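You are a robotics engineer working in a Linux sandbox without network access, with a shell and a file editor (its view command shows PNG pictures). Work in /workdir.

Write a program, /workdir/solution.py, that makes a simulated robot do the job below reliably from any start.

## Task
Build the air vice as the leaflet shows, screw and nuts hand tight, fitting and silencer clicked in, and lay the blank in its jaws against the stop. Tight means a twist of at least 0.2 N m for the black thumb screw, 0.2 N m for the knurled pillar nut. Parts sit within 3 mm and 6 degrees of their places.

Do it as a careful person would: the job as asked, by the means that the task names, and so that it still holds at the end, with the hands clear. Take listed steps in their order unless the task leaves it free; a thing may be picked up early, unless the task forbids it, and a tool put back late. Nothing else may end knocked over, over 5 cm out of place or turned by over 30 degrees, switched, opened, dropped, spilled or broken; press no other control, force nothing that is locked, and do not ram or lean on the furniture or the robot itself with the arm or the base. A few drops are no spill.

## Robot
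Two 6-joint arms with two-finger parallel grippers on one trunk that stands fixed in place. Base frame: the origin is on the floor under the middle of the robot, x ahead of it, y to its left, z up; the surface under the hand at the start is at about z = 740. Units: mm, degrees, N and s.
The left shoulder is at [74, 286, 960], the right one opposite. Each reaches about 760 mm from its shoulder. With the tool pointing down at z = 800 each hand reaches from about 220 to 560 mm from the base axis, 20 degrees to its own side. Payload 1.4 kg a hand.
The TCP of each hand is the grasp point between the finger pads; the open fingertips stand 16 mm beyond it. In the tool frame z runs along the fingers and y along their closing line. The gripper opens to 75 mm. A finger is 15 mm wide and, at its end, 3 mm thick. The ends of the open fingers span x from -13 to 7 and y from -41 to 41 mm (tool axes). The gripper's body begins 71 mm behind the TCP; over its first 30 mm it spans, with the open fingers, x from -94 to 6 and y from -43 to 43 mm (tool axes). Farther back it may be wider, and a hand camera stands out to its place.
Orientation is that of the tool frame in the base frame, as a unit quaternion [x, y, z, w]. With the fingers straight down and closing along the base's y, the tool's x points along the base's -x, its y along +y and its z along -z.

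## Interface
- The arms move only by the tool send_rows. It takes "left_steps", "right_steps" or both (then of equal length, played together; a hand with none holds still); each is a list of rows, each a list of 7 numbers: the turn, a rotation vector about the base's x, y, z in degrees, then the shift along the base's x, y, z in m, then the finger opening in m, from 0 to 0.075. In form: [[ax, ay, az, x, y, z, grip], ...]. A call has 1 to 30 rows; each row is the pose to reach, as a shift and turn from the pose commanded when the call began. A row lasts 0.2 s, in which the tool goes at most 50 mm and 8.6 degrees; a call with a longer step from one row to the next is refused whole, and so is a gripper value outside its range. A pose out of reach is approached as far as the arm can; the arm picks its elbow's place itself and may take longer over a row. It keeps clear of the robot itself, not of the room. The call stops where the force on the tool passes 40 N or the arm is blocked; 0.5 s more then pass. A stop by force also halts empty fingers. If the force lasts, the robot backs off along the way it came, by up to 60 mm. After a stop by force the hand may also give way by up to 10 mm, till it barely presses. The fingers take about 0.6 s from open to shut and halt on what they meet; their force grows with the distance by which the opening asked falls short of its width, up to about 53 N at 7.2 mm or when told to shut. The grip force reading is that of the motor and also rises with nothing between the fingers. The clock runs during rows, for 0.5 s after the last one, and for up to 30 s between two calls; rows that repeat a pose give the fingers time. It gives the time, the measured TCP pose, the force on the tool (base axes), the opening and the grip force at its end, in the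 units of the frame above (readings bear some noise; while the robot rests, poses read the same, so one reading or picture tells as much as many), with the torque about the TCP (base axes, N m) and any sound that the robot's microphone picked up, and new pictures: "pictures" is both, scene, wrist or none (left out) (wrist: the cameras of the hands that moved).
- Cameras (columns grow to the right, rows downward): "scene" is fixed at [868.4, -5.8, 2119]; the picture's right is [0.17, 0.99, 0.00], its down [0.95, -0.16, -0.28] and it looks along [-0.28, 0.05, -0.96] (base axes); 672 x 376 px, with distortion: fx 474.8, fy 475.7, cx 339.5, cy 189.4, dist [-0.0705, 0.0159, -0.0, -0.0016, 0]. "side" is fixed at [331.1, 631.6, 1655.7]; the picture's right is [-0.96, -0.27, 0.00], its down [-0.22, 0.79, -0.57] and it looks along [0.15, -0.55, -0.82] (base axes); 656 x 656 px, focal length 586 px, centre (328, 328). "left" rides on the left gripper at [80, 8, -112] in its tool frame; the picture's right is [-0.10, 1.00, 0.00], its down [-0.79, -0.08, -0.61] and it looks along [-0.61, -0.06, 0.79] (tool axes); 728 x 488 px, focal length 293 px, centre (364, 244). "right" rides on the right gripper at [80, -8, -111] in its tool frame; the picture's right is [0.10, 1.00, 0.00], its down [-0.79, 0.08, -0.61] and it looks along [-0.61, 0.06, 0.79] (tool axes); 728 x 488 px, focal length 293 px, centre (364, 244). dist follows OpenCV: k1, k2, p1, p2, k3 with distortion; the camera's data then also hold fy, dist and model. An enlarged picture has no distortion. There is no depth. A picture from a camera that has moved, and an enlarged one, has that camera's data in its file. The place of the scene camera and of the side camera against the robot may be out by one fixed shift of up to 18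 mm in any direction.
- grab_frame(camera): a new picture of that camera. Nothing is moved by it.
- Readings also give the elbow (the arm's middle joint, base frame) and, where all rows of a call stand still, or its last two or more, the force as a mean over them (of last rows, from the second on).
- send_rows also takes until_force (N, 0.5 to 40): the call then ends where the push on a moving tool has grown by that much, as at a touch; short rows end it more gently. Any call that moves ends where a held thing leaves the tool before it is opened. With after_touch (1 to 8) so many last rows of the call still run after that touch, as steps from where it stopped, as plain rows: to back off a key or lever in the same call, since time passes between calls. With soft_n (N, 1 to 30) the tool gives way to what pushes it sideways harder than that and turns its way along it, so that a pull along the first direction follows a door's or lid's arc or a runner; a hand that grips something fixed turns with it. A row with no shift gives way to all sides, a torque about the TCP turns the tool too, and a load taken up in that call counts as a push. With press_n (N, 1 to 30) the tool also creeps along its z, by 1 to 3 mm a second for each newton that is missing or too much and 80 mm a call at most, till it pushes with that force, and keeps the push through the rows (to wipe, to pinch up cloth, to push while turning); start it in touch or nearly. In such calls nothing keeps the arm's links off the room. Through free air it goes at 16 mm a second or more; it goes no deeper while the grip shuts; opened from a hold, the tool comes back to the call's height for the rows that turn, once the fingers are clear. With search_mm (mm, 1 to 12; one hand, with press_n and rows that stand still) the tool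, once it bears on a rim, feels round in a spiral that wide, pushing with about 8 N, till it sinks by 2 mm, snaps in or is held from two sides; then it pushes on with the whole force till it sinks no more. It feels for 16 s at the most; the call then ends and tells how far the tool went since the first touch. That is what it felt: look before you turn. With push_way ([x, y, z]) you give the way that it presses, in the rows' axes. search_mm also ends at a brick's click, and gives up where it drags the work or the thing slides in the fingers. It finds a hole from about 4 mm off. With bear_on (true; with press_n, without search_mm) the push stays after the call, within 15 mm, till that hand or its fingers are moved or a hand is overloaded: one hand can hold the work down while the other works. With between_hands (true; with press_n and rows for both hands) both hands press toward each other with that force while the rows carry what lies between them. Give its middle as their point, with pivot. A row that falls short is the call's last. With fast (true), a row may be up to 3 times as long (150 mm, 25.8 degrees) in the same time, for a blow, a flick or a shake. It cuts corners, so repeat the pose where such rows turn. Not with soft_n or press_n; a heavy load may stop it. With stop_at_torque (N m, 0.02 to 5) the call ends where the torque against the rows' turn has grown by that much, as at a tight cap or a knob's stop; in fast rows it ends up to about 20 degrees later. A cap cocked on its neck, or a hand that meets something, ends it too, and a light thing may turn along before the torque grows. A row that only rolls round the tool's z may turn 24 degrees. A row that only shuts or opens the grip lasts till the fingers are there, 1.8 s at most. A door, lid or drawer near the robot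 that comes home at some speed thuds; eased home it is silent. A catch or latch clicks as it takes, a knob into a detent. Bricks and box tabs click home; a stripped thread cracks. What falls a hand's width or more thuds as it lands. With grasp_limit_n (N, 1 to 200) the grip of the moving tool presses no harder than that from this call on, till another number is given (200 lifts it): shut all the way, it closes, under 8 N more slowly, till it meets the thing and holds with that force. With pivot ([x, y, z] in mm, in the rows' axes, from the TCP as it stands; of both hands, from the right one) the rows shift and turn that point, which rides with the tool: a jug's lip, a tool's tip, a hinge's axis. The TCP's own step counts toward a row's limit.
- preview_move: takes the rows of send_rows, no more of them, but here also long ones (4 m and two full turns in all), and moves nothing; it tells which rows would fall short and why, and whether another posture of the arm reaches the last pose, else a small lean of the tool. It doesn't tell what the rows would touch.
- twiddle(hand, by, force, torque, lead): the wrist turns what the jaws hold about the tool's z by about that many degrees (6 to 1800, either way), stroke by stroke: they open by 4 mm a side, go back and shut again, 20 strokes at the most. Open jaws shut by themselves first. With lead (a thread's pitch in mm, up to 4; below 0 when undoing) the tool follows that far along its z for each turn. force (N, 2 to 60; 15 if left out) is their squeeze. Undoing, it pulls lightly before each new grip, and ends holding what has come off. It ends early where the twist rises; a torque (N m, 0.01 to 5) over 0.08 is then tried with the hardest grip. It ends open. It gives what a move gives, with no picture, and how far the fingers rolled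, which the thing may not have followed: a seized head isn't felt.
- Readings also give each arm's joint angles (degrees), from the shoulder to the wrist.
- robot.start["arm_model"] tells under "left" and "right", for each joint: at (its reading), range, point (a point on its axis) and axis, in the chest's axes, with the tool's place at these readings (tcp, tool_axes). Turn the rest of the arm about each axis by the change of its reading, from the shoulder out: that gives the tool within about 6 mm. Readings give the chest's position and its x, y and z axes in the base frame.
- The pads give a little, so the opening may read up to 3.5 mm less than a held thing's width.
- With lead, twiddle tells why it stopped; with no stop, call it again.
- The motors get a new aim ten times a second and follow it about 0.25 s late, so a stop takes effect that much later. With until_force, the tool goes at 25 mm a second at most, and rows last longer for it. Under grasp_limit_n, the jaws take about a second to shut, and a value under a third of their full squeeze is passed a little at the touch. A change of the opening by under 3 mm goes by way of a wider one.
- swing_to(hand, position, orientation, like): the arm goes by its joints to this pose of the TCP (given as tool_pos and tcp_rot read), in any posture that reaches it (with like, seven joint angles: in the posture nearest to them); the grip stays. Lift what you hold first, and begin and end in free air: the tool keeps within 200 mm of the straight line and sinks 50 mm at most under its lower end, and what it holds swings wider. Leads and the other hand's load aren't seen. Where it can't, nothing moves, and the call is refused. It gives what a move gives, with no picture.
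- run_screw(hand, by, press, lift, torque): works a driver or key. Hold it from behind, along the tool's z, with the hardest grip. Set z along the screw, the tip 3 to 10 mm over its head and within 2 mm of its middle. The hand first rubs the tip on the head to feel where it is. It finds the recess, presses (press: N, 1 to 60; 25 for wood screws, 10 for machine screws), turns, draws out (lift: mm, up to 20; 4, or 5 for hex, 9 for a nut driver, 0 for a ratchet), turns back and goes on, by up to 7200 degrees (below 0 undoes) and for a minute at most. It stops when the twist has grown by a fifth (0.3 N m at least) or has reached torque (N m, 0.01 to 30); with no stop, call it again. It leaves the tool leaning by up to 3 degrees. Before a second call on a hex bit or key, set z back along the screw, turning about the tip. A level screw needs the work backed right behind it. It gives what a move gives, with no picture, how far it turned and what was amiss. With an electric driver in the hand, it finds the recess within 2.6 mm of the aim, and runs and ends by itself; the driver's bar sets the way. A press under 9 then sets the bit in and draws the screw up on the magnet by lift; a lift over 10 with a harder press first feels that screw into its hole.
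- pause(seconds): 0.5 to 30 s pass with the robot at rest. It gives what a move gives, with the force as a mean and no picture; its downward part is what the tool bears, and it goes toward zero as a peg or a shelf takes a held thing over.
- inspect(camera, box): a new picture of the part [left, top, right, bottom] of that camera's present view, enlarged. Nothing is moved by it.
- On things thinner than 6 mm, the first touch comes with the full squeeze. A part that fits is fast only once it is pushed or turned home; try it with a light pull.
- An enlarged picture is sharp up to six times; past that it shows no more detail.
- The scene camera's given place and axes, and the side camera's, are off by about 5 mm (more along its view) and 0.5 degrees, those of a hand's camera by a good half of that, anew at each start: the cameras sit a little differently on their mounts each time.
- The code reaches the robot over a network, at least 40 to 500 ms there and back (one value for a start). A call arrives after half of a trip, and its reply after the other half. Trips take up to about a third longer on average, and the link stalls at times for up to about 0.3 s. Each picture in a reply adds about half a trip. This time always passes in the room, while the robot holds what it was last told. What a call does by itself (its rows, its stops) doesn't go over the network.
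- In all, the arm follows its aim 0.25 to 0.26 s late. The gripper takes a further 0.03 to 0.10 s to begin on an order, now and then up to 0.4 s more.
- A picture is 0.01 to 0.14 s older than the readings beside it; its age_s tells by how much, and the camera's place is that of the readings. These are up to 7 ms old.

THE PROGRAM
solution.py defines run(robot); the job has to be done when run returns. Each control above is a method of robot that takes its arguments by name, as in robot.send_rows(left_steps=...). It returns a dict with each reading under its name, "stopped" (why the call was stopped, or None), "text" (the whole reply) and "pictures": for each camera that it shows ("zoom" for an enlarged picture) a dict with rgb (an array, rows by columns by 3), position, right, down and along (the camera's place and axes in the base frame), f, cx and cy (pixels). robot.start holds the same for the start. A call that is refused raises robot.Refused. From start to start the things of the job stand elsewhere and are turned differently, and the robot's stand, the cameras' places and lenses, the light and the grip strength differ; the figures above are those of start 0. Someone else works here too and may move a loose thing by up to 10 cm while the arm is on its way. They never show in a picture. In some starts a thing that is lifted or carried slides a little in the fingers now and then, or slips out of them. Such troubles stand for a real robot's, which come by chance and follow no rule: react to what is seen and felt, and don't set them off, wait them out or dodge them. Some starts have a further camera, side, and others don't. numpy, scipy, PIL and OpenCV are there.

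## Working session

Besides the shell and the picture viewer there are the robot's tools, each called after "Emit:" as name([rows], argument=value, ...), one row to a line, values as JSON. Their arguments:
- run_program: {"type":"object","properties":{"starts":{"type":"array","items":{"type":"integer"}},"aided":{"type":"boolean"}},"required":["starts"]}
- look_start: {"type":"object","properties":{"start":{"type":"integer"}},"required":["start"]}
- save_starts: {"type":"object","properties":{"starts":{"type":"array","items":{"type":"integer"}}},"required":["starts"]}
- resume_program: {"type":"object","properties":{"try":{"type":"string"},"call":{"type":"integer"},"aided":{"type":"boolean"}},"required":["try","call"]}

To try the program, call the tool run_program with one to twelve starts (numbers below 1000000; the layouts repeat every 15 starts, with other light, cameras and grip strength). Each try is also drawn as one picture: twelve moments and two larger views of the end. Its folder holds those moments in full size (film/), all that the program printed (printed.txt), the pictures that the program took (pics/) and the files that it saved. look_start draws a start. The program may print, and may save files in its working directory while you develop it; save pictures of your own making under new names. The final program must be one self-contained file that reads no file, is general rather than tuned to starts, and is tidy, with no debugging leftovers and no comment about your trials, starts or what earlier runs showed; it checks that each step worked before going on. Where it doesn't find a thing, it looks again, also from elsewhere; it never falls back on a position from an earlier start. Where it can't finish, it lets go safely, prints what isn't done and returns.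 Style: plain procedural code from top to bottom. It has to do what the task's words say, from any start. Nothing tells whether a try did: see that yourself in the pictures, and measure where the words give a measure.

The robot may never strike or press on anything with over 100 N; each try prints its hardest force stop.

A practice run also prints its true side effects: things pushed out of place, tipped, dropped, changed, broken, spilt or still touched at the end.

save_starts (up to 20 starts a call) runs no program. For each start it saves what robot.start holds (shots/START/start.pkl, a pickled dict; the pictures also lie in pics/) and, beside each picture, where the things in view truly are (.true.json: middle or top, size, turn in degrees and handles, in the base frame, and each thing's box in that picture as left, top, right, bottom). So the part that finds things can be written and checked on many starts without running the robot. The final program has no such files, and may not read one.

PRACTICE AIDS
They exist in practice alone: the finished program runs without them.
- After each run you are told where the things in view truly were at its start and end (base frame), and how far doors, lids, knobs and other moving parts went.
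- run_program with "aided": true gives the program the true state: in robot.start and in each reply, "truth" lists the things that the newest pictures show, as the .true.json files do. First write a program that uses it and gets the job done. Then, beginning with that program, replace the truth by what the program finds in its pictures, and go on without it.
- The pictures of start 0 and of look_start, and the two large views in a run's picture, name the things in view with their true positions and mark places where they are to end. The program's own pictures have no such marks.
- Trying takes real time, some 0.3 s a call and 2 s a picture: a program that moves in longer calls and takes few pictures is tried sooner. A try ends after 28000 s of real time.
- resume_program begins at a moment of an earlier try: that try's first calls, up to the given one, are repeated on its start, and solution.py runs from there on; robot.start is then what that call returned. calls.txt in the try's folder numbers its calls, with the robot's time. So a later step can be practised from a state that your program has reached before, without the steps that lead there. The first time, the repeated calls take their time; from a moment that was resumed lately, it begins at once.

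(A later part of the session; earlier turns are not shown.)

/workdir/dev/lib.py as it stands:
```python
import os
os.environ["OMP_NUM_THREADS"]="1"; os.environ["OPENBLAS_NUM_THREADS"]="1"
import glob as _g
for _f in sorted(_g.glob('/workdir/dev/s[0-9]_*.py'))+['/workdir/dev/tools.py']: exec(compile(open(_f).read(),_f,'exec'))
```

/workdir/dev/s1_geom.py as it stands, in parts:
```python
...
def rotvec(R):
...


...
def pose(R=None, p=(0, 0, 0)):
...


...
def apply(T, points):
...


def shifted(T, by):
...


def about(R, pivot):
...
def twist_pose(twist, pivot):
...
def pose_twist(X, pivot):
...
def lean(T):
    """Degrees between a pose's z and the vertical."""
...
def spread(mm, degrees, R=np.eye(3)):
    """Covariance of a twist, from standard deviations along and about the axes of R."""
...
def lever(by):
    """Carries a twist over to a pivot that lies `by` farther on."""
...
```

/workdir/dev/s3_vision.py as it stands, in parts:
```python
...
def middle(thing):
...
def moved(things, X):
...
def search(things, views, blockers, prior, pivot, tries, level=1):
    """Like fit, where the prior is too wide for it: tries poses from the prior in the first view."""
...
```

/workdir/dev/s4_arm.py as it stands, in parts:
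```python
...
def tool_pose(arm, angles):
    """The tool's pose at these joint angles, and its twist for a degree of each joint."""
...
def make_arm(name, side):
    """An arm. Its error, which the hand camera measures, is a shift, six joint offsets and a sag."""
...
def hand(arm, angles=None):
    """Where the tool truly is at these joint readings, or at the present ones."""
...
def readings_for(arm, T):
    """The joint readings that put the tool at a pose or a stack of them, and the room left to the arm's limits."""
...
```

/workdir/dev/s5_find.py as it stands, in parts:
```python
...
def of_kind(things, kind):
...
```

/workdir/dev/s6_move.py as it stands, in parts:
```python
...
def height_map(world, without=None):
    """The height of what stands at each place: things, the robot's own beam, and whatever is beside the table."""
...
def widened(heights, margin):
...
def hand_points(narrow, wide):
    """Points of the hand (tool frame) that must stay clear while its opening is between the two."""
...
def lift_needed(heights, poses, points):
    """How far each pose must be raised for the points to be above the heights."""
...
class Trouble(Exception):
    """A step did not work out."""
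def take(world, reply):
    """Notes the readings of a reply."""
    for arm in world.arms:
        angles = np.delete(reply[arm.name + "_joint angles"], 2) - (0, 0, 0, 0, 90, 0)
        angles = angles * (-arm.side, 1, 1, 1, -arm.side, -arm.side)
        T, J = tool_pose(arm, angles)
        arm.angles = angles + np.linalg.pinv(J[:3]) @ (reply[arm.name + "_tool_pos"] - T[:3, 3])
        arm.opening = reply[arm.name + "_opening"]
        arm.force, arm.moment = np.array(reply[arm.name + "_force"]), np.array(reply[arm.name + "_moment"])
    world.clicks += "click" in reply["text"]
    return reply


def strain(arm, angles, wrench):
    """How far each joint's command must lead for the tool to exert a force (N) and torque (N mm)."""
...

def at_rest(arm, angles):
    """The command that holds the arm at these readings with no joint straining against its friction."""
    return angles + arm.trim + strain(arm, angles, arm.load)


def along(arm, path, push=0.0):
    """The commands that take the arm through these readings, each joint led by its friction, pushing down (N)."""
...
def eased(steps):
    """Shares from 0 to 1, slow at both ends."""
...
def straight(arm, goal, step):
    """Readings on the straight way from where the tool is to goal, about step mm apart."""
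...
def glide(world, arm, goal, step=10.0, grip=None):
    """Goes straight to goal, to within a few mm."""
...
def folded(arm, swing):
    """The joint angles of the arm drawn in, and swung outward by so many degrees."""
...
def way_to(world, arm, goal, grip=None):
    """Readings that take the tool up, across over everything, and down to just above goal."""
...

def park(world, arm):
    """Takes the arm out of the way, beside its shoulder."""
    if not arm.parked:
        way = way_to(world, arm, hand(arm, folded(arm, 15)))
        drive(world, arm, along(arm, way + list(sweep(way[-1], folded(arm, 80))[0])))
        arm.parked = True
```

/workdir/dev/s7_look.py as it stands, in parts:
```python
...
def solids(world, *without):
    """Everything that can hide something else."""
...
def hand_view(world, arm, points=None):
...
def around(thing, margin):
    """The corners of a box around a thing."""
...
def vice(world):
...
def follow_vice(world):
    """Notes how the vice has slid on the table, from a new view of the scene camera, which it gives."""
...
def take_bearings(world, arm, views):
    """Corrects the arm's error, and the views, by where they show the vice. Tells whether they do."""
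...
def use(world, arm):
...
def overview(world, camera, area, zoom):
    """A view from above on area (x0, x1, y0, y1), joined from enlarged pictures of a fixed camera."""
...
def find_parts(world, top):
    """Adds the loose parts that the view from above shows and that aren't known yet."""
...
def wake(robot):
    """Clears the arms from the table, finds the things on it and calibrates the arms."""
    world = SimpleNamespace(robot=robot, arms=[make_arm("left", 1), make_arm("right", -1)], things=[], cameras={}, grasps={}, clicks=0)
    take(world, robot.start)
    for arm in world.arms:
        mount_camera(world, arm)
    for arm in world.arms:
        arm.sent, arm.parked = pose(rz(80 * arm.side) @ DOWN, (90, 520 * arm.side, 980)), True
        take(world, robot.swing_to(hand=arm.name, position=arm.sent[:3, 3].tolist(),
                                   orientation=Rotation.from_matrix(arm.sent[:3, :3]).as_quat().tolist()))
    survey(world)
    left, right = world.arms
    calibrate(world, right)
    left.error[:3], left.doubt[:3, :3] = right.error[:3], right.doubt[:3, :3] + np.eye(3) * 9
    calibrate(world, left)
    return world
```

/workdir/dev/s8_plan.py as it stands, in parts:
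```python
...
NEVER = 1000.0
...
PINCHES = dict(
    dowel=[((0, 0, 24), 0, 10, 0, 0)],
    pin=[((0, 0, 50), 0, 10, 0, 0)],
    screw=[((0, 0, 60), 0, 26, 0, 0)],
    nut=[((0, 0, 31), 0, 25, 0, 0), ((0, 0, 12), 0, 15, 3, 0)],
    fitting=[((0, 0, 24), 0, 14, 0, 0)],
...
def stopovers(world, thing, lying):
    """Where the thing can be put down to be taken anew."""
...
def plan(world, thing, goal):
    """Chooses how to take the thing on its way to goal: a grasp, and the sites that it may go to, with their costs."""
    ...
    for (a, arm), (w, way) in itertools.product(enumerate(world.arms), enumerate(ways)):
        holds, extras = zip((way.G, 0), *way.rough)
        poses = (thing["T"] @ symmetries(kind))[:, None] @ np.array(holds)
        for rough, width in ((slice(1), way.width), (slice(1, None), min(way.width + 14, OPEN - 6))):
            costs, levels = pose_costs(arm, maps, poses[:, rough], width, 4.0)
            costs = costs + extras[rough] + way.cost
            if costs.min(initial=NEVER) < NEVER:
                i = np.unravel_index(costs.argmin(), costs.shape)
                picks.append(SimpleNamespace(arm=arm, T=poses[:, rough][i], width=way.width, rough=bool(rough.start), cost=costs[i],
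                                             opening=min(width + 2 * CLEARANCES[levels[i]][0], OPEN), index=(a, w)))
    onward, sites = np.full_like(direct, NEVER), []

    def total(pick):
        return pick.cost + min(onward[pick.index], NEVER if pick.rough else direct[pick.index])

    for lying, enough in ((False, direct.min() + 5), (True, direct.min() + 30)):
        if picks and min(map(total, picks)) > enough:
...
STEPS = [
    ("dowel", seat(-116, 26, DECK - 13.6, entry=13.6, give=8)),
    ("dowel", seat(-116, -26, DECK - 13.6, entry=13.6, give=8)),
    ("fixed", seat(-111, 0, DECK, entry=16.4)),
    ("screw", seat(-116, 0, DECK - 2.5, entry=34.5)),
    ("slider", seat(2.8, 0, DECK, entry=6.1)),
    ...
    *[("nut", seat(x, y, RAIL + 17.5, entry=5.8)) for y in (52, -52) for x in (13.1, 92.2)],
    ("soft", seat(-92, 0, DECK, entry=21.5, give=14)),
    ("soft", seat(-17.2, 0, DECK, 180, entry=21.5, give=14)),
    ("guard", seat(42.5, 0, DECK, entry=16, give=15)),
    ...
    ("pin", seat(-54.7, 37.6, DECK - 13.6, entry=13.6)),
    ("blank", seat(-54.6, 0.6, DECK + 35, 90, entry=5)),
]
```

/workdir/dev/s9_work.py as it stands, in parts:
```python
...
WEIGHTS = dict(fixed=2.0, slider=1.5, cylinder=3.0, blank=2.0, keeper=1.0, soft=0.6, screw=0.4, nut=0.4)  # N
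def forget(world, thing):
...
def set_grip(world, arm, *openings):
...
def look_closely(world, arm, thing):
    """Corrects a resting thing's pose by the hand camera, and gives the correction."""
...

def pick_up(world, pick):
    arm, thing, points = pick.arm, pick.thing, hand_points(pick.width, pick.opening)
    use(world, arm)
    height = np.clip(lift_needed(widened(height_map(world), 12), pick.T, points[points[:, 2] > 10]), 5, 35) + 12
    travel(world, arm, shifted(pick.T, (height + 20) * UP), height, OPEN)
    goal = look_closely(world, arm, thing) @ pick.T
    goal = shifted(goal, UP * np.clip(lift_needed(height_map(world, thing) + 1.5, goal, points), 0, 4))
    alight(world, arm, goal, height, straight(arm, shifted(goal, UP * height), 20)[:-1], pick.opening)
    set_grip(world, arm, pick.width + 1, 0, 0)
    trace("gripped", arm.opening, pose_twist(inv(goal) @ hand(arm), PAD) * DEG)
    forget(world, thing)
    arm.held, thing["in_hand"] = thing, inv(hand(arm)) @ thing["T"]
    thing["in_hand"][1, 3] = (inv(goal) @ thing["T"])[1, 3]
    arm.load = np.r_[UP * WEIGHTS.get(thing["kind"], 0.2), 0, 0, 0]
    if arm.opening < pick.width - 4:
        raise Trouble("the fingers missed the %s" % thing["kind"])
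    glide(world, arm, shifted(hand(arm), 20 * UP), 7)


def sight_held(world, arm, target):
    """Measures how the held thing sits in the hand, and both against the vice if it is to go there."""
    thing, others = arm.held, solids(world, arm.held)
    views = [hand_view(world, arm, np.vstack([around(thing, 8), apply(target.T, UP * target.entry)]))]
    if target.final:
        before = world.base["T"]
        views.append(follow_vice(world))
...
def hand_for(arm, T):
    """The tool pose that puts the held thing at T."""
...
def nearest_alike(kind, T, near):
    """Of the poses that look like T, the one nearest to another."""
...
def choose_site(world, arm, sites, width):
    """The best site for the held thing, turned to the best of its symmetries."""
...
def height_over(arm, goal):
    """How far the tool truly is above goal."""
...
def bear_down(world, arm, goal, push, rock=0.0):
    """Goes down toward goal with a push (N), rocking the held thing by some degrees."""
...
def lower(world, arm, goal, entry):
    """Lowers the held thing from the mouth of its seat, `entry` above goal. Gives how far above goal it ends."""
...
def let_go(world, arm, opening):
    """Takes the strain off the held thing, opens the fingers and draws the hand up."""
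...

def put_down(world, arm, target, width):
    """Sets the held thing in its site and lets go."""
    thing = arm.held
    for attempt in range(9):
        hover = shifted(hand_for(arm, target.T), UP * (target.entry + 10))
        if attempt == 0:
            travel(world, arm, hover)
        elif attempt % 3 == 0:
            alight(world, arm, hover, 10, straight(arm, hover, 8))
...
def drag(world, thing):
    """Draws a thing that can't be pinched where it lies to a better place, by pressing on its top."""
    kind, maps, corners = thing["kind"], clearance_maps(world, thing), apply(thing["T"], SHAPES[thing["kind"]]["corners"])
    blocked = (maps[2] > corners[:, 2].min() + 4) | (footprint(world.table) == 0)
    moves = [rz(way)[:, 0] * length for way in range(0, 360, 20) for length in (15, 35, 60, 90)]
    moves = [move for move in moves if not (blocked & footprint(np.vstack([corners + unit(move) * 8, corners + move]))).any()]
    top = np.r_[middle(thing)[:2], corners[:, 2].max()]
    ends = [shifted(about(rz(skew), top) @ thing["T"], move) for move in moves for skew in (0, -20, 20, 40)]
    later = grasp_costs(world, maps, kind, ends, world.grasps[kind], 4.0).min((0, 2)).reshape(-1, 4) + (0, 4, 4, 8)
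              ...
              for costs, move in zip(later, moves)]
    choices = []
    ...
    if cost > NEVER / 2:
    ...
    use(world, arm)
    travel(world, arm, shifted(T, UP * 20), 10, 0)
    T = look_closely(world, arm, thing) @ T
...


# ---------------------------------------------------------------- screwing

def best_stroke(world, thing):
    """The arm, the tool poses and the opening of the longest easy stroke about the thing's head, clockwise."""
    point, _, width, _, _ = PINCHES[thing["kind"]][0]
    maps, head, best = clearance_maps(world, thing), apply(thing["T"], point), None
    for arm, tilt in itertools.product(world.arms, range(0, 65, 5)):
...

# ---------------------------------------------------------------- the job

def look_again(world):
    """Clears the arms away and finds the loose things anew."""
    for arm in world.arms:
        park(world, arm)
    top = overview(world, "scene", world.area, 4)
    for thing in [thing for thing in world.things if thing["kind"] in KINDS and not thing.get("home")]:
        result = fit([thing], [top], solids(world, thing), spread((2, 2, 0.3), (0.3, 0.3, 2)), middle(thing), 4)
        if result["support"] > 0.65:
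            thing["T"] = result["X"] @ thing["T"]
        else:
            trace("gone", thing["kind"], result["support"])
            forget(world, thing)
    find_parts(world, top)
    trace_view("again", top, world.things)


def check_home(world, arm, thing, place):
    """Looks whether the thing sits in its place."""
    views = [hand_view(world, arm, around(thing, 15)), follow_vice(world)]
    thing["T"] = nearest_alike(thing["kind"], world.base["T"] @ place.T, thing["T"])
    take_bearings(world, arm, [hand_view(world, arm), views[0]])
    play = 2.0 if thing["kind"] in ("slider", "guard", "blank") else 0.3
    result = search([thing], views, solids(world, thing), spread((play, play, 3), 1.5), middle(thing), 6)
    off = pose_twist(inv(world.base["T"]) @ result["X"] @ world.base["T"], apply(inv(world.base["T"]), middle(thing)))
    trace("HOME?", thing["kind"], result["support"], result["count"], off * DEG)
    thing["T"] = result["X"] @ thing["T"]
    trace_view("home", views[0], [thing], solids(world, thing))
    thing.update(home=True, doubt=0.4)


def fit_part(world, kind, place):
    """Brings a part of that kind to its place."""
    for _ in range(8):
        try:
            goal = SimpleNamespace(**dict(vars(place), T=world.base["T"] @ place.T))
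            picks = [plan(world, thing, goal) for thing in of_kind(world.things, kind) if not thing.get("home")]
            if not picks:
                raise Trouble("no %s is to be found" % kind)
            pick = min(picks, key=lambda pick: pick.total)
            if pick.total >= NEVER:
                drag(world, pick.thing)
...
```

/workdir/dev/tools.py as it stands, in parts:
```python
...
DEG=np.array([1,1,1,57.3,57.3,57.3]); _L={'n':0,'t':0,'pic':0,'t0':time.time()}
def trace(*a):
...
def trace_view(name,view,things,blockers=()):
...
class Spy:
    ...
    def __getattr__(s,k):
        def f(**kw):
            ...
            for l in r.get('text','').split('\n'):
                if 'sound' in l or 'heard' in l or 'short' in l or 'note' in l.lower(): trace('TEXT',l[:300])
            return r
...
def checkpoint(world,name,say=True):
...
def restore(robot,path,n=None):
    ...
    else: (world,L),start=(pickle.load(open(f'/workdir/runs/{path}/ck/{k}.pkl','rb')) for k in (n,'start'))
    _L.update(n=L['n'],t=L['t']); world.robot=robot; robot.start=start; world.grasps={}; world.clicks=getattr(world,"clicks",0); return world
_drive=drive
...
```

```bash
cd /workdir; cat > /tmp/t.py <<'E'
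import sys,re; sys.path.insert(0,'/workdir/dev')
from lib import *
A=[]
for s in (2,9,12,13):
    D=pickle.load(open(f'/workdir/runs/029_start{s}/D.pkl','rb'))
    I,V,aim,d,q,e=[np.array(c) for c in zip(*D)]; A.append((I*0+s,V,aim,d,q,e))
S,V,aim,d,q,e=[np.concatenate(c) for c in zip(*A)]
k=d[:,2]>0; S,V,aim,d,q,e=[x[k] for x in (S,V,aim,d,q,e)]
g=sag(aim); arm=make_arm('left',1)
print(g.mean(0),g.std(0))
res=q-aim
for j in range(6):
    X=np.c_[np.ones(len(S)),g[:,j]]; c=np.linalg.lstsq(X,(q-aim)[:,j],rcond=None)[0]; res[:,j]-=X@c; print(j,c,res[:,j].std())
E=np.array([tool_pose(arm,a)[1][:3]@r for a,r in zip(aim,res)]); print(E.mean(0),E.std(0))
for s in (2,9,12,13): print(s,E[S==s].mean(0),E[S==s].std(0))
for gain in (0.15,.3,.5):
    t=np.zeros(6); o=[]
    for i in range(len(S)):
        if i and S[i]!=S[i-1]: t*=0
        r=res[i]+t; o.append(tool_pose(arm,aim[i])[1][:3]@r); t-=gain*r
    print(gain,np.std(o,0))
E
python3 /tmp/t.py | sed 's/  */ /g'
```

```text
[0. 1.15 1.64 0.45 0. 0. ] [0. 0.18 0.04 0.14 0. 0. ]
0 [-0.07 0. ] 0.0890560006818943
1 [ 1.03 -0.73] 0.1580746744676992
2 [ 0.57 -0.38] 0.26806584114382737
3 [ 0.48 -0.42] 0.2210600446269699
4 [0.01 0. ] 0.1482405536918014
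5 [-0.02 0. ] 0.13137907332977133
[-0. 0.01 -0.04] [0.62 0.61 0.93]
2 [-0.18 0. -0.02] [0.62 0.63 0.72]
9 [-0.24 -0.36 -1.05] [0.62 0.53 0.61]
12 [ 0.01 -0.08 0.29] [0.5 0.46 0.63]
13 [0.43 0.49 0.69] [0.5 0.48 0.7 ]
0.15 [0.58 0.53 0.7 ]
0.3 [0.6 0.54 0.71]
0.5 [0.64 0.56 0.74]
```

```bash
cd /workdir/dev
python3 - <<'E'
import re
def sub(f,a,b):
    s=open(f).read(); assert s.count(a)==1,(f,a,s.count(a)); open(f,'w').write(s.replace(a,b))
def fn(f,name,new):
    s=open(f).read(); m=re.search(r'^def %s\(.*?(?=^def |^# -----|^class |^[A-Z#]|\Z)'%name,s,re.S|re.M); assert m,name
    open(f,'w').write(s[:m.start()]+new.strip('\n')+('\n\n\n' if m.end()<len(s) else '\n')*bool(new)+s[m.end():])
open('ed.py','w').write('''import re
def sub(f,a,b):
    s=open(f).read(); assert s.count(a)==1,(f,a,s.count(a)); open(f,'w').write(s.replace(a,b))
def fn(f,name,new):
    s=open(f).read(); m=re.search(r'^def %s\\(.*?(?=^def |^# -----|^class |^[A-Z#]|\\Z)'%name,s,re.S|re.M); assert m,name
    open(f,'w').write(s[:m.start()]+new.strip('\\n')+('\\n\\n\\n' if m.end()<len(s) else '\\n')*bool(new)+s[m.end():])
''')
F='s6_move.py'
fn(F,'drive','''
def drive(world, arm, commands, grips=None, **stop):
    """Sends joint commands, a row each, or several where the step is too long. Tells whether a torque ended them."""
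    poses, openings = [arm.sent], [arm.grip]
    for angles, grip in zip(commands, np.broadcast_to(arm.grip if grips is None else grips, len(commands))):
        last = poses[-1]
        step = pose_twist(tool_pose(arm, angles)[0] @ inv(last), last[:3, 3])
        count = int(max(np.linalg.norm(step[:3]) / 140, np.degrees(np.linalg.norm(step[3:])) / 25)) + 1
        poses += [twist_pose(step * (i + 1) / count, last[:3, 3]) @ last for i in range(count)]
        openings += [float(np.clip(grip, 0, OPEN))] * count
    ends = list(range(len(poses), 1, -30))[::-1]
    for first, end in zip([1] + ends, ends):
        rows = [np.r_[np.degrees(rotvec(T[:3, :3] @ arm.sent[:3, :3].T)), (T - arm.sent)[:3, 3] / 1000, grip / 1000].tolist()
                for T, grip in zip(poses[first:end], openings[first:end])]
        reply = take(world, world.robot.send_rows(**{arm.name + "_steps": rows}, fast=True, **stop))
        arm.sent, arm.grip, arm.parked = poses[end - 1], openings[end - 1], False
        if reply["stopped"]:
            arm.sent = tool_pose(arm, arm.angles)[0]
            if "torque" not in reply["stopped"]:
                raise Trouble(reply["stopped"])
            return True
    return False
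''')
fn(F,'at_rest','''
def at_rest(arm, angles):
    """The command that holds the arm at these readings with no joint straining against its friction."""
    droop = (-0.07, 1.03, -0.05, 0.48, 0, 0) - sag(angles) * (0, 0.73, 0, 0.42, 0, 0)
    return angles - droop + arm.trim + strain(arm, angles, arm.load)
''')
fn(F,'alight','''
def run_in(arm, aim, tip, start):
    """The change of the joints that shifts the tip to `start` and in which every joint takes a fair part."""
    J = lever(tip) @ tool_pose(arm, aim)[1]
    changes = np.array([(-0.7, 0, elbow, 0, 0, -1.5) for elbow in np.arange(0.5, 6, 0.25)])
    changes[:, [1, 3, 4]] = np.linalg.solve(J[:3, [1, 3, 4]], (start - changes @ J[:3].T).T).T
    least = np.minimum(changes[:, 1:4] / (-1.2, 1.5, -1.5), 1).min(1)
    return changes[np.argmax(15 * least - np.degrees(np.linalg.norm(changes @ J[3:].T, axis=1)))]


def alight(world, arm, goal, way=(), grip=None, free=True, start=10 * UP):
    """Comes down on goal from `start` beside it, after the readings of way.

    All joints ease in together from the same side each time, so that their error repeats. Where
    goal is in free air, that error is trimmed out for the next moves.
    """
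    aim = readings_for(arm, goal)[0]
    change = run_in(arm, aim, goal[:3, :3] @ (arm.held["in_hand"][:3, 3] if arm.held else PAD), start)
    top, last = np.clip(aim + change, *LIMITS), way[-1] if len(way) else arm.angles
    commands = along(arm, [*way, *(last + np.outer((0.4, 0.8, 1, 1), top - last))])
    shares = np.r_[np.linspace(1, 0, 6)[1:] ** 2, 0]
    commands += [at_rest(arm, aim + (share + step * DRAG) * (top - aim)) - np.sign(change) * FRICTION
                 for share, step in zip(shares, np.diff(np.r_[1, shares]))] + [at_rest(arm, aim)]
    drive(world, arm, commands, np.where(np.arange(len(commands)) < len(way) // 2, arm.grip, arm.grip if grip is None else grip))
    if free:
        miss = aim - arm.angles
        arm.trim = np.clip(arm.trim + miss - 0.75 * miss.clip(-0.8, 0.8), -5, 5)
    trace("alight", (hand(arm) - goal)[:3, 3].round(1), arm.trim.round(1), "J3 %d" % aim[2], free)
''')
fn(F,'travel','''
def travel(world, arm, goal, grip=None):
    alight(world, arm, goal, way_to(world, arm, shifted(goal, UP * 10), grip), grip)


def descend(world, arm, goal, grip=None):
    """Goes straight to just above goal and alights on it."""
    alight(world, arm, goal, straight(arm, shifted(goal, UP * 14), 12), grip, free=False)


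def swing_aside(world, arm):
    """Sends the arm to its place beside the shoulder."""
    T = pose(rz(80 * arm.side) @ DOWN, (90, 520 * arm.side, 980))
    take(world, world.robot.swing_to(hand=arm.name, position=T[:3, 3].tolist(),
                                     orientation=Rotation.from_matrix(T[:3, :3]).as_quat().tolist()))
    arm.sent, arm.parked, arm.trim = T, True, arm.trim.clip(-0.3, 0.3)
''')
fn(F,'park','''
def park(world, arm):
    """Takes the arm out of the way."""
    if not arm.parked:
        drive(world, arm, along(arm, way_to(world, arm, hand(arm, folded(arm, 15)))))
        swing_aside(world, arm)
''')
sub('s7_look.py','''        arm.sent, arm.parked = pose(rz(80 * arm.side) @ DOWN, (90, 520 * arm.side, 980)), True
        take(world, robot.swing_to(hand=arm.name, position=arm.sent[:3, 3].tolist(),
                                   orientation=Rotation.from_matrix(arm.sent[:3, :3]).as_quat().tolist()))
''','''        swing_aside(world, arm)
''')
F='s8_plan.py'
fn(F,'site','''
def site(T, entry=0.0, give=3.0, cost=0.0, final=False, against=(0, 0, 0)):
    """A place for a thing. It meets its seat `entry` above it, and may be let go `give` above it.

    On its way down it is to lean on a face or stop that lies in the direction `against` of the base.
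    """
    return SimpleNamespace(T=T, entry=entry, give=give, cost=cost, final=final, against=against)
''')
fn(F,'seat','''
def seat(x, y, z, turn=0, **how):
    return site(pose(rz(turn), (x, y, z)), final=True, **how)
''')
sub(F,'seat(-92, 0, DECK, entry=21.5, give=14)','seat(-92, 0, DECK, entry=21.5, give=14, against=(-1, 0, 0))')
sub(F,'180, entry=21.5, give=14)','180, entry=21.5, give=14, against=(1, 0, 0))')
sub(F,'90, entry=5)','90, entry=5, against=(0, 1, 0))')
F='s9_work.py'
fn(F,'pick_up','''
def pick_up(world, pick):
    arm, thing, points = pick.arm, pick.thing, hand_points(pick.width, pick.opening)
    use(world, arm)
    height = np.clip(lift_needed(widened(height_map(world), 12), pick.T, points[points[:, 2] > 10]), 5, 35) + 12
    travel(world, arm, shifted(pick.T, (height + 20) * UP), OPEN)
    goal = look_closely(world, arm, thing) @ pick.T
    goal = shifted(goal, UP * np.clip(lift_needed(height_map(world, thing) + 1.5, goal, points), 0, 4))
    down = [readings_for(arm, shifted(goal, UP * z))[0] for z in np.arange(height, 12, -7)]
    alight(world, arm, goal, [*straight(arm, shifted(goal, UP * height), 20), *down], pick.opening, free=False)
    if (hand(arm) - goal)[2, 3] > 5:
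        raise Trouble("the fingers have landed on something beside the %s" % thing["kind"])
    set_grip(world, arm, pick.width + 1, 0, 0)
    trace("gripped", arm.opening, pose_twist(inv(goal) @ hand(arm), PAD) * DEG)
    if arm.opening < pick.width - 4:
        set_grip(world, arm, pick.opening)
        raise Trouble("the fingers missed the %s" % thing["kind"])
    forget(world, thing)
    arm.held, thing["in_hand"] = thing, inv(hand(arm)) @ thing["T"]
    thing["in_hand"][1, 3] = (inv(goal) @ thing["T"])[1, 3]
    if pick.rough:
        thing["in_hand"] = about(pick.G[:3, :3].T @ nearest_alike(thing["kind"], thing["in_hand"], inv(pick.G))[:3, :3].T, PAD) @ thing["in_hand"]
    arm.load = np.r_[UP * WEIGHTS.get(thing["kind"], 0.2), 0, 0, 0]
    glide(world, arm, shifted(hand(arm), 20 * UP), 7)
''')
sub('s8_plan.py','T=poses[:, rough][i], width','T=poses[:, rough][i], G=way.G, width')
fn(F,'put_down','''
def click_in(world, arm, goal):
    """Pushes the held thing harder and harder till it clicks."""
    for push in (6, 12, 18, 24, 30):
        if not world.clicked:
            bear_down(world, arm, goal, push)
            trace("click", push, height_over(arm, goal), arm.force, world.clicked)
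    if not world.clicked:
        raise Trouble("the %s does not click in" % arm.held["kind"])


def put_down(world, arm, target, width):
    """Sets the held thing in its site, feeling for it in a widening spiral, and lets go."""
    thing, opening = arm.held, min(width + 2 * target.gap, OPEN)
    against = world.base["T"][:3, :3] @ target.against
    for attempt in range(12):
        hover = shifted(hand_for(arm, target.T), UP * (target.entry + 10) - against * 6)
        if attempt == 0:
            travel(world, arm, hover)
        elif attempt % 4 == 0:
            alight(world, arm, hover, straight(arm, shifted(hover, against * 6), 8))
        if attempt % 4 == 0:
            sight_held(world, arm, target)
            target.T = nearest_alike(thing["kind"], target.T, thing["T"])
        goal = hand_for(arm, target.T)
        early = max(lift_needed(widened(height_map(world), 2) + 1.5, goal, hand_points(width, opening)), 0)
        goal = shifted(goal, rz(137.5 * attempt)[:, 0] * 0.45 * np.sqrt(attempt) + UP * early + against * 1.5)
        entry, world.clicked = max(target.entry - early, 0), False
        out = straight(arm, shifted(goal, UP * entry), 8) if height_over(arm, goal) < entry - 4 else ()
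        alight(world, arm, shifted(goal, UP * (entry - 2)), out, free=False, start=UP * 10 - against * 4)
        trace("peck", attempt, (inv(target.T) @ hand(arm) @ thing["in_hand"])[:3, 3], "early", early)
        if not entry or lower(world, arm, goal, entry) < min(SNAP.get(thing["kind"], 2.5), entry - 2.5):
            break
    else:
        raise Trouble("the %s does not go into its place" % thing["kind"])
    if target.final and thing["kind"] in SNAP:
        click_in(world, arm, goal)
    let_go(world, arm, opening)
    thing["T"] = target.T
''')
sub(F,'''# N
''','''# N
SNAP = dict(silencer=4.5, fitting=4.5)  # how far above its seat a push-in part may stand before it clicks
''')
sub('s6_move.py','world.clicks += "click"','world.clicked |= "click"')
sub('s7_look.py','clicks=0','clicked=False')
sub('tools.py','world.clicks=getattr(world,"clicks",0)','world.clicked=False')
sub('tools.py',"if 'sound' in l or 'heard' in l or 'short' in l or 'note' in l.lower(): trace","if l and k in ('send_rows','swing_to') and not l.startswith(('left_','right_','time_s','chest','truth')): trace")
sub(F,'travel(world, arm, shifted(T, UP * 20), 10, 0)','travel(world, arm, shifted(T, UP * 20), 0)')
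sub(F,'blocked = (maps[2] >','blocked = (maps[3] >')
fn(F,'tighten','''
def tighten(world, thing, seated):
    """Runs a screw or nut down its thread to the height `seated` with a light grip, and twists it tight with a firm one."""
    width, left = PINCHES[thing["kind"]][0][2], np.clip(thing["T"][2, 3] - seated, 0, THREAD)
    thing["T"] = pose(p=(*thing["T"][:2, 3], seated))
    arm, poses, opening = best_stroke(world, thing)
    trace("stroke", arm.name, len(poses) * 5 - 5, "tilt", 180 - lean(poses[0]), opening, left)
    use(world, arm)
    at, last = len(poses) // 2, len(poses) - 1
    travel(world, arm, shifted(poses[at], UP * 35), opening)
    take_bearings(world, arm, [hand_view(world, arm)])
    descend(world, arm, shifted(poses[at], UP * left))

    def swing(first, last, stride):
        angles = readings_for(arm, pose(p=UP * max(left, 0)) @ poses)[0]
        steps = first + eased(abs(last - first) / stride)[1:] * (last - first)
        return list(np.transpose([np.interp(steps, range(len(poses)), joint) for joint in angles.T]))

    tight, advance = False, PITCH * 5 * last / 360
    while not tight and left > -THREAD:
        back, forth = swing(at, 0, 3.2), swing(0, last, 3.2)
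        if left > advance:
            drive(world, arm, along(arm, back + forth), np.r_[[opening] * len(back), [width - 2.5] * len(forth)])
        else:
            drive(world, arm, along(arm, back + back[-1:]), np.r_[[opening] * len(back), 0])
            tight = drive(world, arm, along(arm, swing(0, last, 1.2)), stop_at_torque=TIGHT)
        at = np.linalg.norm(poses[:, :3, 1] - hand(arm)[:3, 1], axis=1).argmin()
        left = left - advance if arm.moment[2] < 0.3 else min(left - advance, 0)
        trace("  turned" if left > 0 else "tight?", tight, at, left, arm.opening, (hand(arm) - poses[at])[:3, 3].round(1), arm.moment[2], arm.force)
    drive(world, arm, [at_rest(arm, arm.angles)] * 3, np.array([0, opening, opening]))
    glide(world, arm, shifted(hand(arm), UP * 40), 9)
    if not tight:
        raise Trouble("the %s does not come tight" % thing["kind"])
    return arm
''')
sub(F,'''# ---------------------------------------------------------------- screwing
''','''# ---------------------------------------------------------------- screwing

THREAD, PITCH = 7.5, 1.25
TIGHT = 0.3  # N m

''')
s=open(F).read(); s=s[:s.index('def look_again')]+'''def look_again(world):
    """Clears the arms away and finds the vice, the rack and the loose things anew."""
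    for arm in world.arms:
        park(world, arm)
    top = overview(world, "scene", world.area, 4)
    for group in filter(None, (vice(world), of_kind(world.things, "rack"))):
        for mm, degrees, tries in ((4, 1, 4), (45, 12, 80)):
            result = search(group, [top], solids(world, *group), spread((mm, mm, 0.01), (0.01, 0.01, degrees)), middle(group[0]), tries)
            trace("group", group[0]["kind"], result["support"], pose_twist(result["X"], middle(group[0])) * DEG)
            if result["support"] > 0.5:
                for thing in group:
                    thing["T"] = result["X"] @ thing["T"]
                break
    for thing in [thing for thing in world.things if thing["kind"] in KINDS and not thing.get("home")]:
        result = fit([thing], [top], solids(world, thing), spread((2, 2, 0.3), (0.3, 0.3, 2)), middle(thing), 4)
        if result["support"] > 0.65:
            thing["T"] = result["X"] @ thing["T"]
        else:
            trace("gone", thing["kind"], result["support"], middle(thing).round())
            forget(world, thing)
    find_parts(world, top)
    trace_view("again", top, world.things)


def sits_home(world, arm, thing, place):
    """Looks whether the thing sits at that place of the base, and notes where it is."""
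    thing["T"], thing["home"] = nearest_alike(thing["kind"], world.base["T"] @ place, thing["T"]), False
    views = [hand_view(world, arm, around(thing, 15)), follow_vice(world)]
    thing["T"] = nearest_alike(thing["kind"], world.base["T"] @ place, thing["T"])
    take_bearings(world, arm, [hand_view(world, arm), views[0]])
    allowed, base = np.array(PLAY.get(thing["kind"], (1.6, 1.6, 1.5))), world.base["T"]
    for mm, degrees, tries in ((allowed * (0.6, 0.6, 2), 1.5, 6), ((4, 4, 12), 8, 80)):
        result = search([thing], views, solids(world, thing), spread(mm, degrees, base[:3, :3]), middle(thing), tries)
        off = pose_twist(inv(base) @ result["X"] @ base, apply(inv(base), middle(thing)))
        trace("HOME?", thing["kind"], result["support"], result["count"], off * DEG)
        trace_view("home", views[0], moved([thing], result["X"]), solids(world, thing))
        if result["support"] > 0.58:
            thing["T"] = result["X"] @ thing["T"]
            turned = np.degrees(np.linalg.norm(off[3:5] if thing["kind"] in ROUND else off[3:]))
            thing.update(home=(np.abs(off[:3]) < allowed).all() and turned < 4.5, doubt=0.4)
            return thing["home"]
    forget(world, thing)
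    raise Trouble("the %s is not to be seen at its place" % thing["kind"])


def set_aside(world, arm):
    """Frees the hand: puts what it still holds on the table."""
    if arm.opening < 3:
        arm.held, arm.load = None, np.zeros(6)
        return
    target = choose_site(world, arm, stopovers(world, arm.held, True), arm.opening)
    try:
        put_down(world, arm, target, arm.opening)
    except Trouble:
        if arm.held:
            bear_down(world, arm, shifted(hand_for(arm, target.T), UP * target.entry), 1)
            let_go(world, arm, OPEN)


def bring(world, kind, place):
    """Takes a part of that kind to its place, by way of others where need be. Gives the arm and the part."""
    for _ in range(8):
        goal = SimpleNamespace(**dict(vars(place), T=world.base["T"] @ place.T))
        picks = [plan(world, thing, goal) for thing in of_kind(world.things, kind) if not thing.get("home")]
        if not picks:
            raise Trouble("no %s is to be found" % kind)
        pick = min(picks, key=lambda pick: pick.total - NEVER * (np.linalg.norm((pick.thing["T"] - goal.T)[:2, 3]) < 15))
        if pick.total >= NEVER:
            drag(world, pick.thing)
            look_again(world)
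            continue
        pick_up(world, pick)
        target = choose_site(world, pick.arm, pick.sites, pick.width)
        put_down(world, pick.arm, target, pick.width)
        if target.final:
            return pick.arm, pick.thing
    raise Trouble("no way is found to take the %s to its place" % kind)


def fit_part(world, kind, place):
    """Does one step of the leaflet, and starts it over from a new look where something goes wrong."""
    for attempt in range(6):
        try:
            for arm in world.arms:
                if arm.held:
                    set_aside(world, arm)
            if attempt:
                look_again(world)
            for _ in range(3):
                arm, thing = bring(world, kind, place)
                if sits_home(world, arm, thing, place.T):
                    if kind in ("screw", "nut"):
                        arm = tighten(world, thing, TABLE + place.T[2, 3] - THREAD)
                        sits_home(world, arm, thing, shifted(place.T, -UP * THREAD))
                        thing["home"] = True
                    return True
        except Trouble as trouble:
            trace("TROUBLE", trouble)
            print("While fitting the %s: %s." % (kind, trouble))
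    return False
'''
open(F,'w').write(s)
sub(F,'''# ---------------------------------------------------------------- the job
''','''# ---------------------------------------------------------------- the job

# How far the parts that nothing centres may be from their places, along the base's axes.
PLAY = dict(slider=(1.0, 1.6, 1.5), guard=(2.0, 1.8, 1.5), blank=(2.0, 1.5, 1.5))

''')
E
cd ..; cat > solution.py <<'E'
import sys
sys.path.insert(0,'/workdir/dev')
from lib import *
def run(robot):
    world=restore(Spy(robot),'028_start12',355)
    for a in world.arms: a.trim*=0
    for k in range(9,19):
        checkpoint(world,'STEP %d'%k); fit_part(world,*STEPS[k])
    checkpoint(world,'end')
E
python3 -m pyflakes --version; python3 -c "import solution"
```

```text
python3.13: No module named pyflakes
```

```bash
cd /workdir/dev; python3 - <<'E'
from ed import *
F='s9_work.py'
sub(F,'''        thing["in_hand"] = about(pick.G[:3, :3].T @ nearest_alike(thing["kind"], thing["in_hand"], inv(pick.G))[:3, :3].T, PAD) @ thing["in_hand"]
''','''        square = nearest_alike(thing["kind"], inv(pick.G), thing["in_hand"]) @ inv(thing["in_hand"])
        thing["in_hand"] = about(square[:3, :3], PAD) @ thing["in_hand"]
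''')
sub(F,'def sits_home(world, arm, thing, place):\n    """Looks whether the thing sits at that place of the base, and notes where it is."""','def sits_home(world, arm, thing, place, high=1.5):\n    """Looks whether the thing sits at that place of the base, `high` above it at most, and notes where it is."""')
sub(F,'np.array(PLAY.get(thing["kind"], (1.6, 1.6, 1.5)))','np.array(PLAY.get(thing["kind"], (1.6, 1.6)))')
sub(F,'(allowed * (0.6, 0.6, 2), 1.5, 6)','(np.r_[allowed * 0.6, 3], 1.5, 6)')
sub(F,'(np.abs(off[:3]) < allowed).all() and turned','(np.abs(off[:2]) < allowed).all() and off[2] < high and turned')
sub(F,'slider=(1.0, 1.6, 1.5), guard=(2.0, 1.8, 1.5), blank=(2.0, 1.5, 1.5)','slider=(1.0, 1.6), guard=(2.0, 1.8), blank=(2.0, 1.5)')
sub(F,'''        trace("  turned"''','''        thing["T"][2, 3] = seated + max(left, 0)
        trace("  turned"''')
fn(F,'fit_part','''
def fit_part(world, kind, place):
    """Does one step of the leaflet, going on from a new look where something goes wrong. Tells whether it is done."""
    thing, upset, seated = {}, False, shifted(place.T, -UP * THREAD)
    for _ in range(8):
        try:
            for arm in world.arms:
                if arm.held:
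                    set_aside(world, arm)
            if upset:
                look_again(world)
            upset = False
            if not thing.get("home"):
                arm, thing = bring(world, kind, place)
                if sits_home(world, arm, thing, place.T) and kind not in ("screw", "nut"):
                    return True
            if thing["home"]:
                arm = tighten(world, thing, TABLE + seated[2, 3])
                if sits_home(world, arm, thing, seated, THREAD + 1.5) and thing["T"][2, 3] < TABLE + seated[2, 3] + 1.5:
                    return True
        except Trouble as trouble:
            trace("TROUBLE", trouble)
            print("While fitting the %s: %s." % (kind, trouble))
            upset = True
    return False
''')
E
cat > lint.py <<'E'
import ast,sys,glob,builtins
src=''.join(open(f).read() for f in sorted(glob.glob('/workdir/dev/s[0-9]_*.py'))) if len(sys.argv)<2 else open(sys.argv[1]).read()
import symtable
t=symtable.symtable(src,'x','exec'); G={s.get_name() for s in t.get_symbols() if s.is_assigned() or s.is_imported()}; used=set()
def walk(t):
    for s in t.get_symbols():
        if s.is_referenced() and s.is_global():
            used.add(s.get_name())
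            if s.get_name() not in G and not hasattr(builtins,s.get_name()) and s.get_name() not in ('trace','trace_view','DEG'): print('undefined',s.get_name(),'in',t.get_name())
        if t.get_type()=='function' and s.is_local() and not s.is_referenced() and s.get_name()[0] not in '_.' and not any(s.get_name() in c.get_identifiers() for c in t.get_children()): print('unused local',s.get_name(),'in',t.get_name())
    for c in t.get_children(): walk(c)
walk(t); print('unused',G-used-{'run'})
E
python3 lint.py
```

```text
unused local radius in drum
unused local x in drum
unused local a in outline
unused local grid in edges_across
unused local image in edges_across
unused local X in moved
unused local things in fit
unused local blockers in fit
unused local most in fit
unused local home in search
unused local lying in find
unused local kind in of_kind
unused local push in along
unused local rise in way_to
unused local fall in way_to
unused local without in solids
unused local room in grasps
unused local wide in grasps
unused local turns in symmetries
unused local heights in clearance_maps
unused local heights in pose_costs
unused local points in pose_costs
unused local maps in grasp_costs
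unused local ways in grasp_costs
unused local give in grasp_costs
unused local alike in grasp_costs
unused local arm in grasp_costs
unused local turns in stopovers
unused local thing in forget
unused local foot in bear_down
unused local blocked in drag
unused local bearing in drag
unused local bearing in best_stroke
unused local steps in swing
unused {'wake', 'rx', 'wrap', 'PLATE', 'STEPS', 'fit_part'}
```

Emit:
resume_program(try="028_start12", call=355)

```text
start 12: the program ran to its end; ended at 4611 s after 1906 calls; force stops 3, the hardest at 42 N; side effects: none; picture: runs/030_start12/film.png
truly, at the start (base frame, mm): short dowel pin middle [400.0, 61.0, 755.0], turned 158.0 degrees; short dowel pin middle [488.0, 35.0, 755.0], turned -15.0 degrees; fixed jaw middle [467.0, 218.0, 756.0], turned 143.0 degrees; sliding jaw middle [564.0, 458.0, 756.0], turned -68.0 degrees; keeper strip middle [432.0, 430.0, 745.0], turned -67.0 degrees; stepped soft jaw middle [541.0, 317.0, 760.0], turned -1.0 degrees; keeper strip middle [746.0, 103.0, 745.0], turned -14.0 degrees; stepped soft jaw middle [688.0, 296.0, 760.0], turned -150.0 degrees; air cylinder middle [638.0, -175.0, 761.0], turned -77.0 degrees; rod guard middle [753.0, -144.0, 758.0], turned 176.0 degrees; orange tipped stop pin middle [457.0, -183.0, 777.0], turned -90.0 degrees; trial blank middle [620.0, -344.0, 750.0], turned -146.0 degrees; black thumb screw middle [508.0, -393.0, 773.0], turned 143.0 degrees; knurled pillar nut middle [490.0, -36.0, 758.0], turned 152.0 degrees; knurled pillar nut middle [513.0, -147.0, 774.0], turned -90.0 degrees; knurled pillar nut middle [492.0, -193.0, 774.0], turned -171.0 degrees
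truly, at the end (base frame, mm): fixed jaw middle [491.0, 174.0, 778.0], turned -61.0 degrees; sliding jaw middle [546.0, 74.0, 778.0], turned -60.0 degrees; keeper strip middle [590.0, 88.0, 773.0], turned -60.0 degrees; stepped soft jaw middle [457.0, 330.0, 750.0], turned -15.0 degrees; keeper strip middle [512.0, 43.0, 773.0], turned 118.0 degrees; stepped soft jaw middle [447.0, 19.0, 760.0], turned -48.0 degrees; air cylinder middle [578.0, 17.0, 783.0], turned -61.0 degrees; rod guard middle [566.0, 42.0, 780.0], turned -61.0 degrees; orange tipped stop pin middle [551.0, 143.0, 781.0], turned -101.0 degrees; trial blank middle [517.0, 121.0, 772.0], turned -151.0 degrees; black thumb screw middle [488.0, 178.0, 785.0], turned 157.0 degrees; knurled pillar nut middle [596.0, 91.0, 797.0], turned 147.0 degrees; knurled pillar nut middle [635.0, 22.0, 797.0], turned -67.0 degrees; knurled pillar nut middle [502.0, 194.0, 812.0], turned -72.0 degrees; knurled pillar nut middle [459.0, 243.0, 753.0], turned 22.0 degrees; blue air fitting middle [459.0, -93.0, 761.0], turned 173.0 degrees
 guard is not where it was.
While fitting the guard: the guard does not go into its place.
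While fitting the silencer: the silencer does not go into its place.
While fitting the silencer: stopped in row 4 (right hand): the arm was blocked (hand on something outside); the commanded pose is now the measured one.
While fitting the silencer: stopped in row 5 (left hand): the arm was blocked (hand on something outside); the commanded pose is now the measured one.
While fitting the silencer: stopped in row 4 (left hand): the arm was blocked (hand on something outside); the commanded pose is now the measured one.
While fitting the silencer: stopped in row 5 (left hand): the arm was blocked (hand on something outside); the commanded pose is now the measured one.
While fitting the silencer: stopped in row 4 (left hand): the arm was blocked (hand on something outside); the commanded pose is now the measured one.
While fitting the silencer: the silencer is not to be seen in the hand.
While fitting the silencer: the silencer does not go into its place.
While fitting the fitting: stopped in row 3 (right hand): the arm was blocked; the commanded pose is now the measured one.
While fitting the fitting: stopped in row 4 (right hand): the arm was blocked; the commanded pose is now the measured one.
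While fitting the fitting: stopped in row 3 (right hand): the arm was blocked; the commanded pose is now the measured one.
While fitting the fitting: stopped in row 3 (right hand): the arm was blocked; the commanded pose is now the measured one.
While fitting the fitting: stopped in row 3 (right hand): the arm was blocked; the commanded pose is now the measured one.
While fitting the fitting: stopped in row 3 (right hand): the arm was blocked; the commanded pose is now the measured one.
While fitting the fitting: stopped in row 3 (right hand): the arm was blocked; the commanded pose is now the measured one.
While fitting the fitting: stopped in row 3 (right hand): the arm was blocked; the commanded pose is now the measured one.
While fitting the blank: the blank is not to be seen at its place.
While fitting the blank: the blank is not where it was.
While fitting the blank: the blank is not where it was.
While fitting the blank: the blank is not where it was.
While fitting the blank: the blank is not where it was.
While fitting the blank: the blank is not where it was.
While fitting the blank: the blank is not where it was.
While fitting the blank: the blank is not where it was.
```

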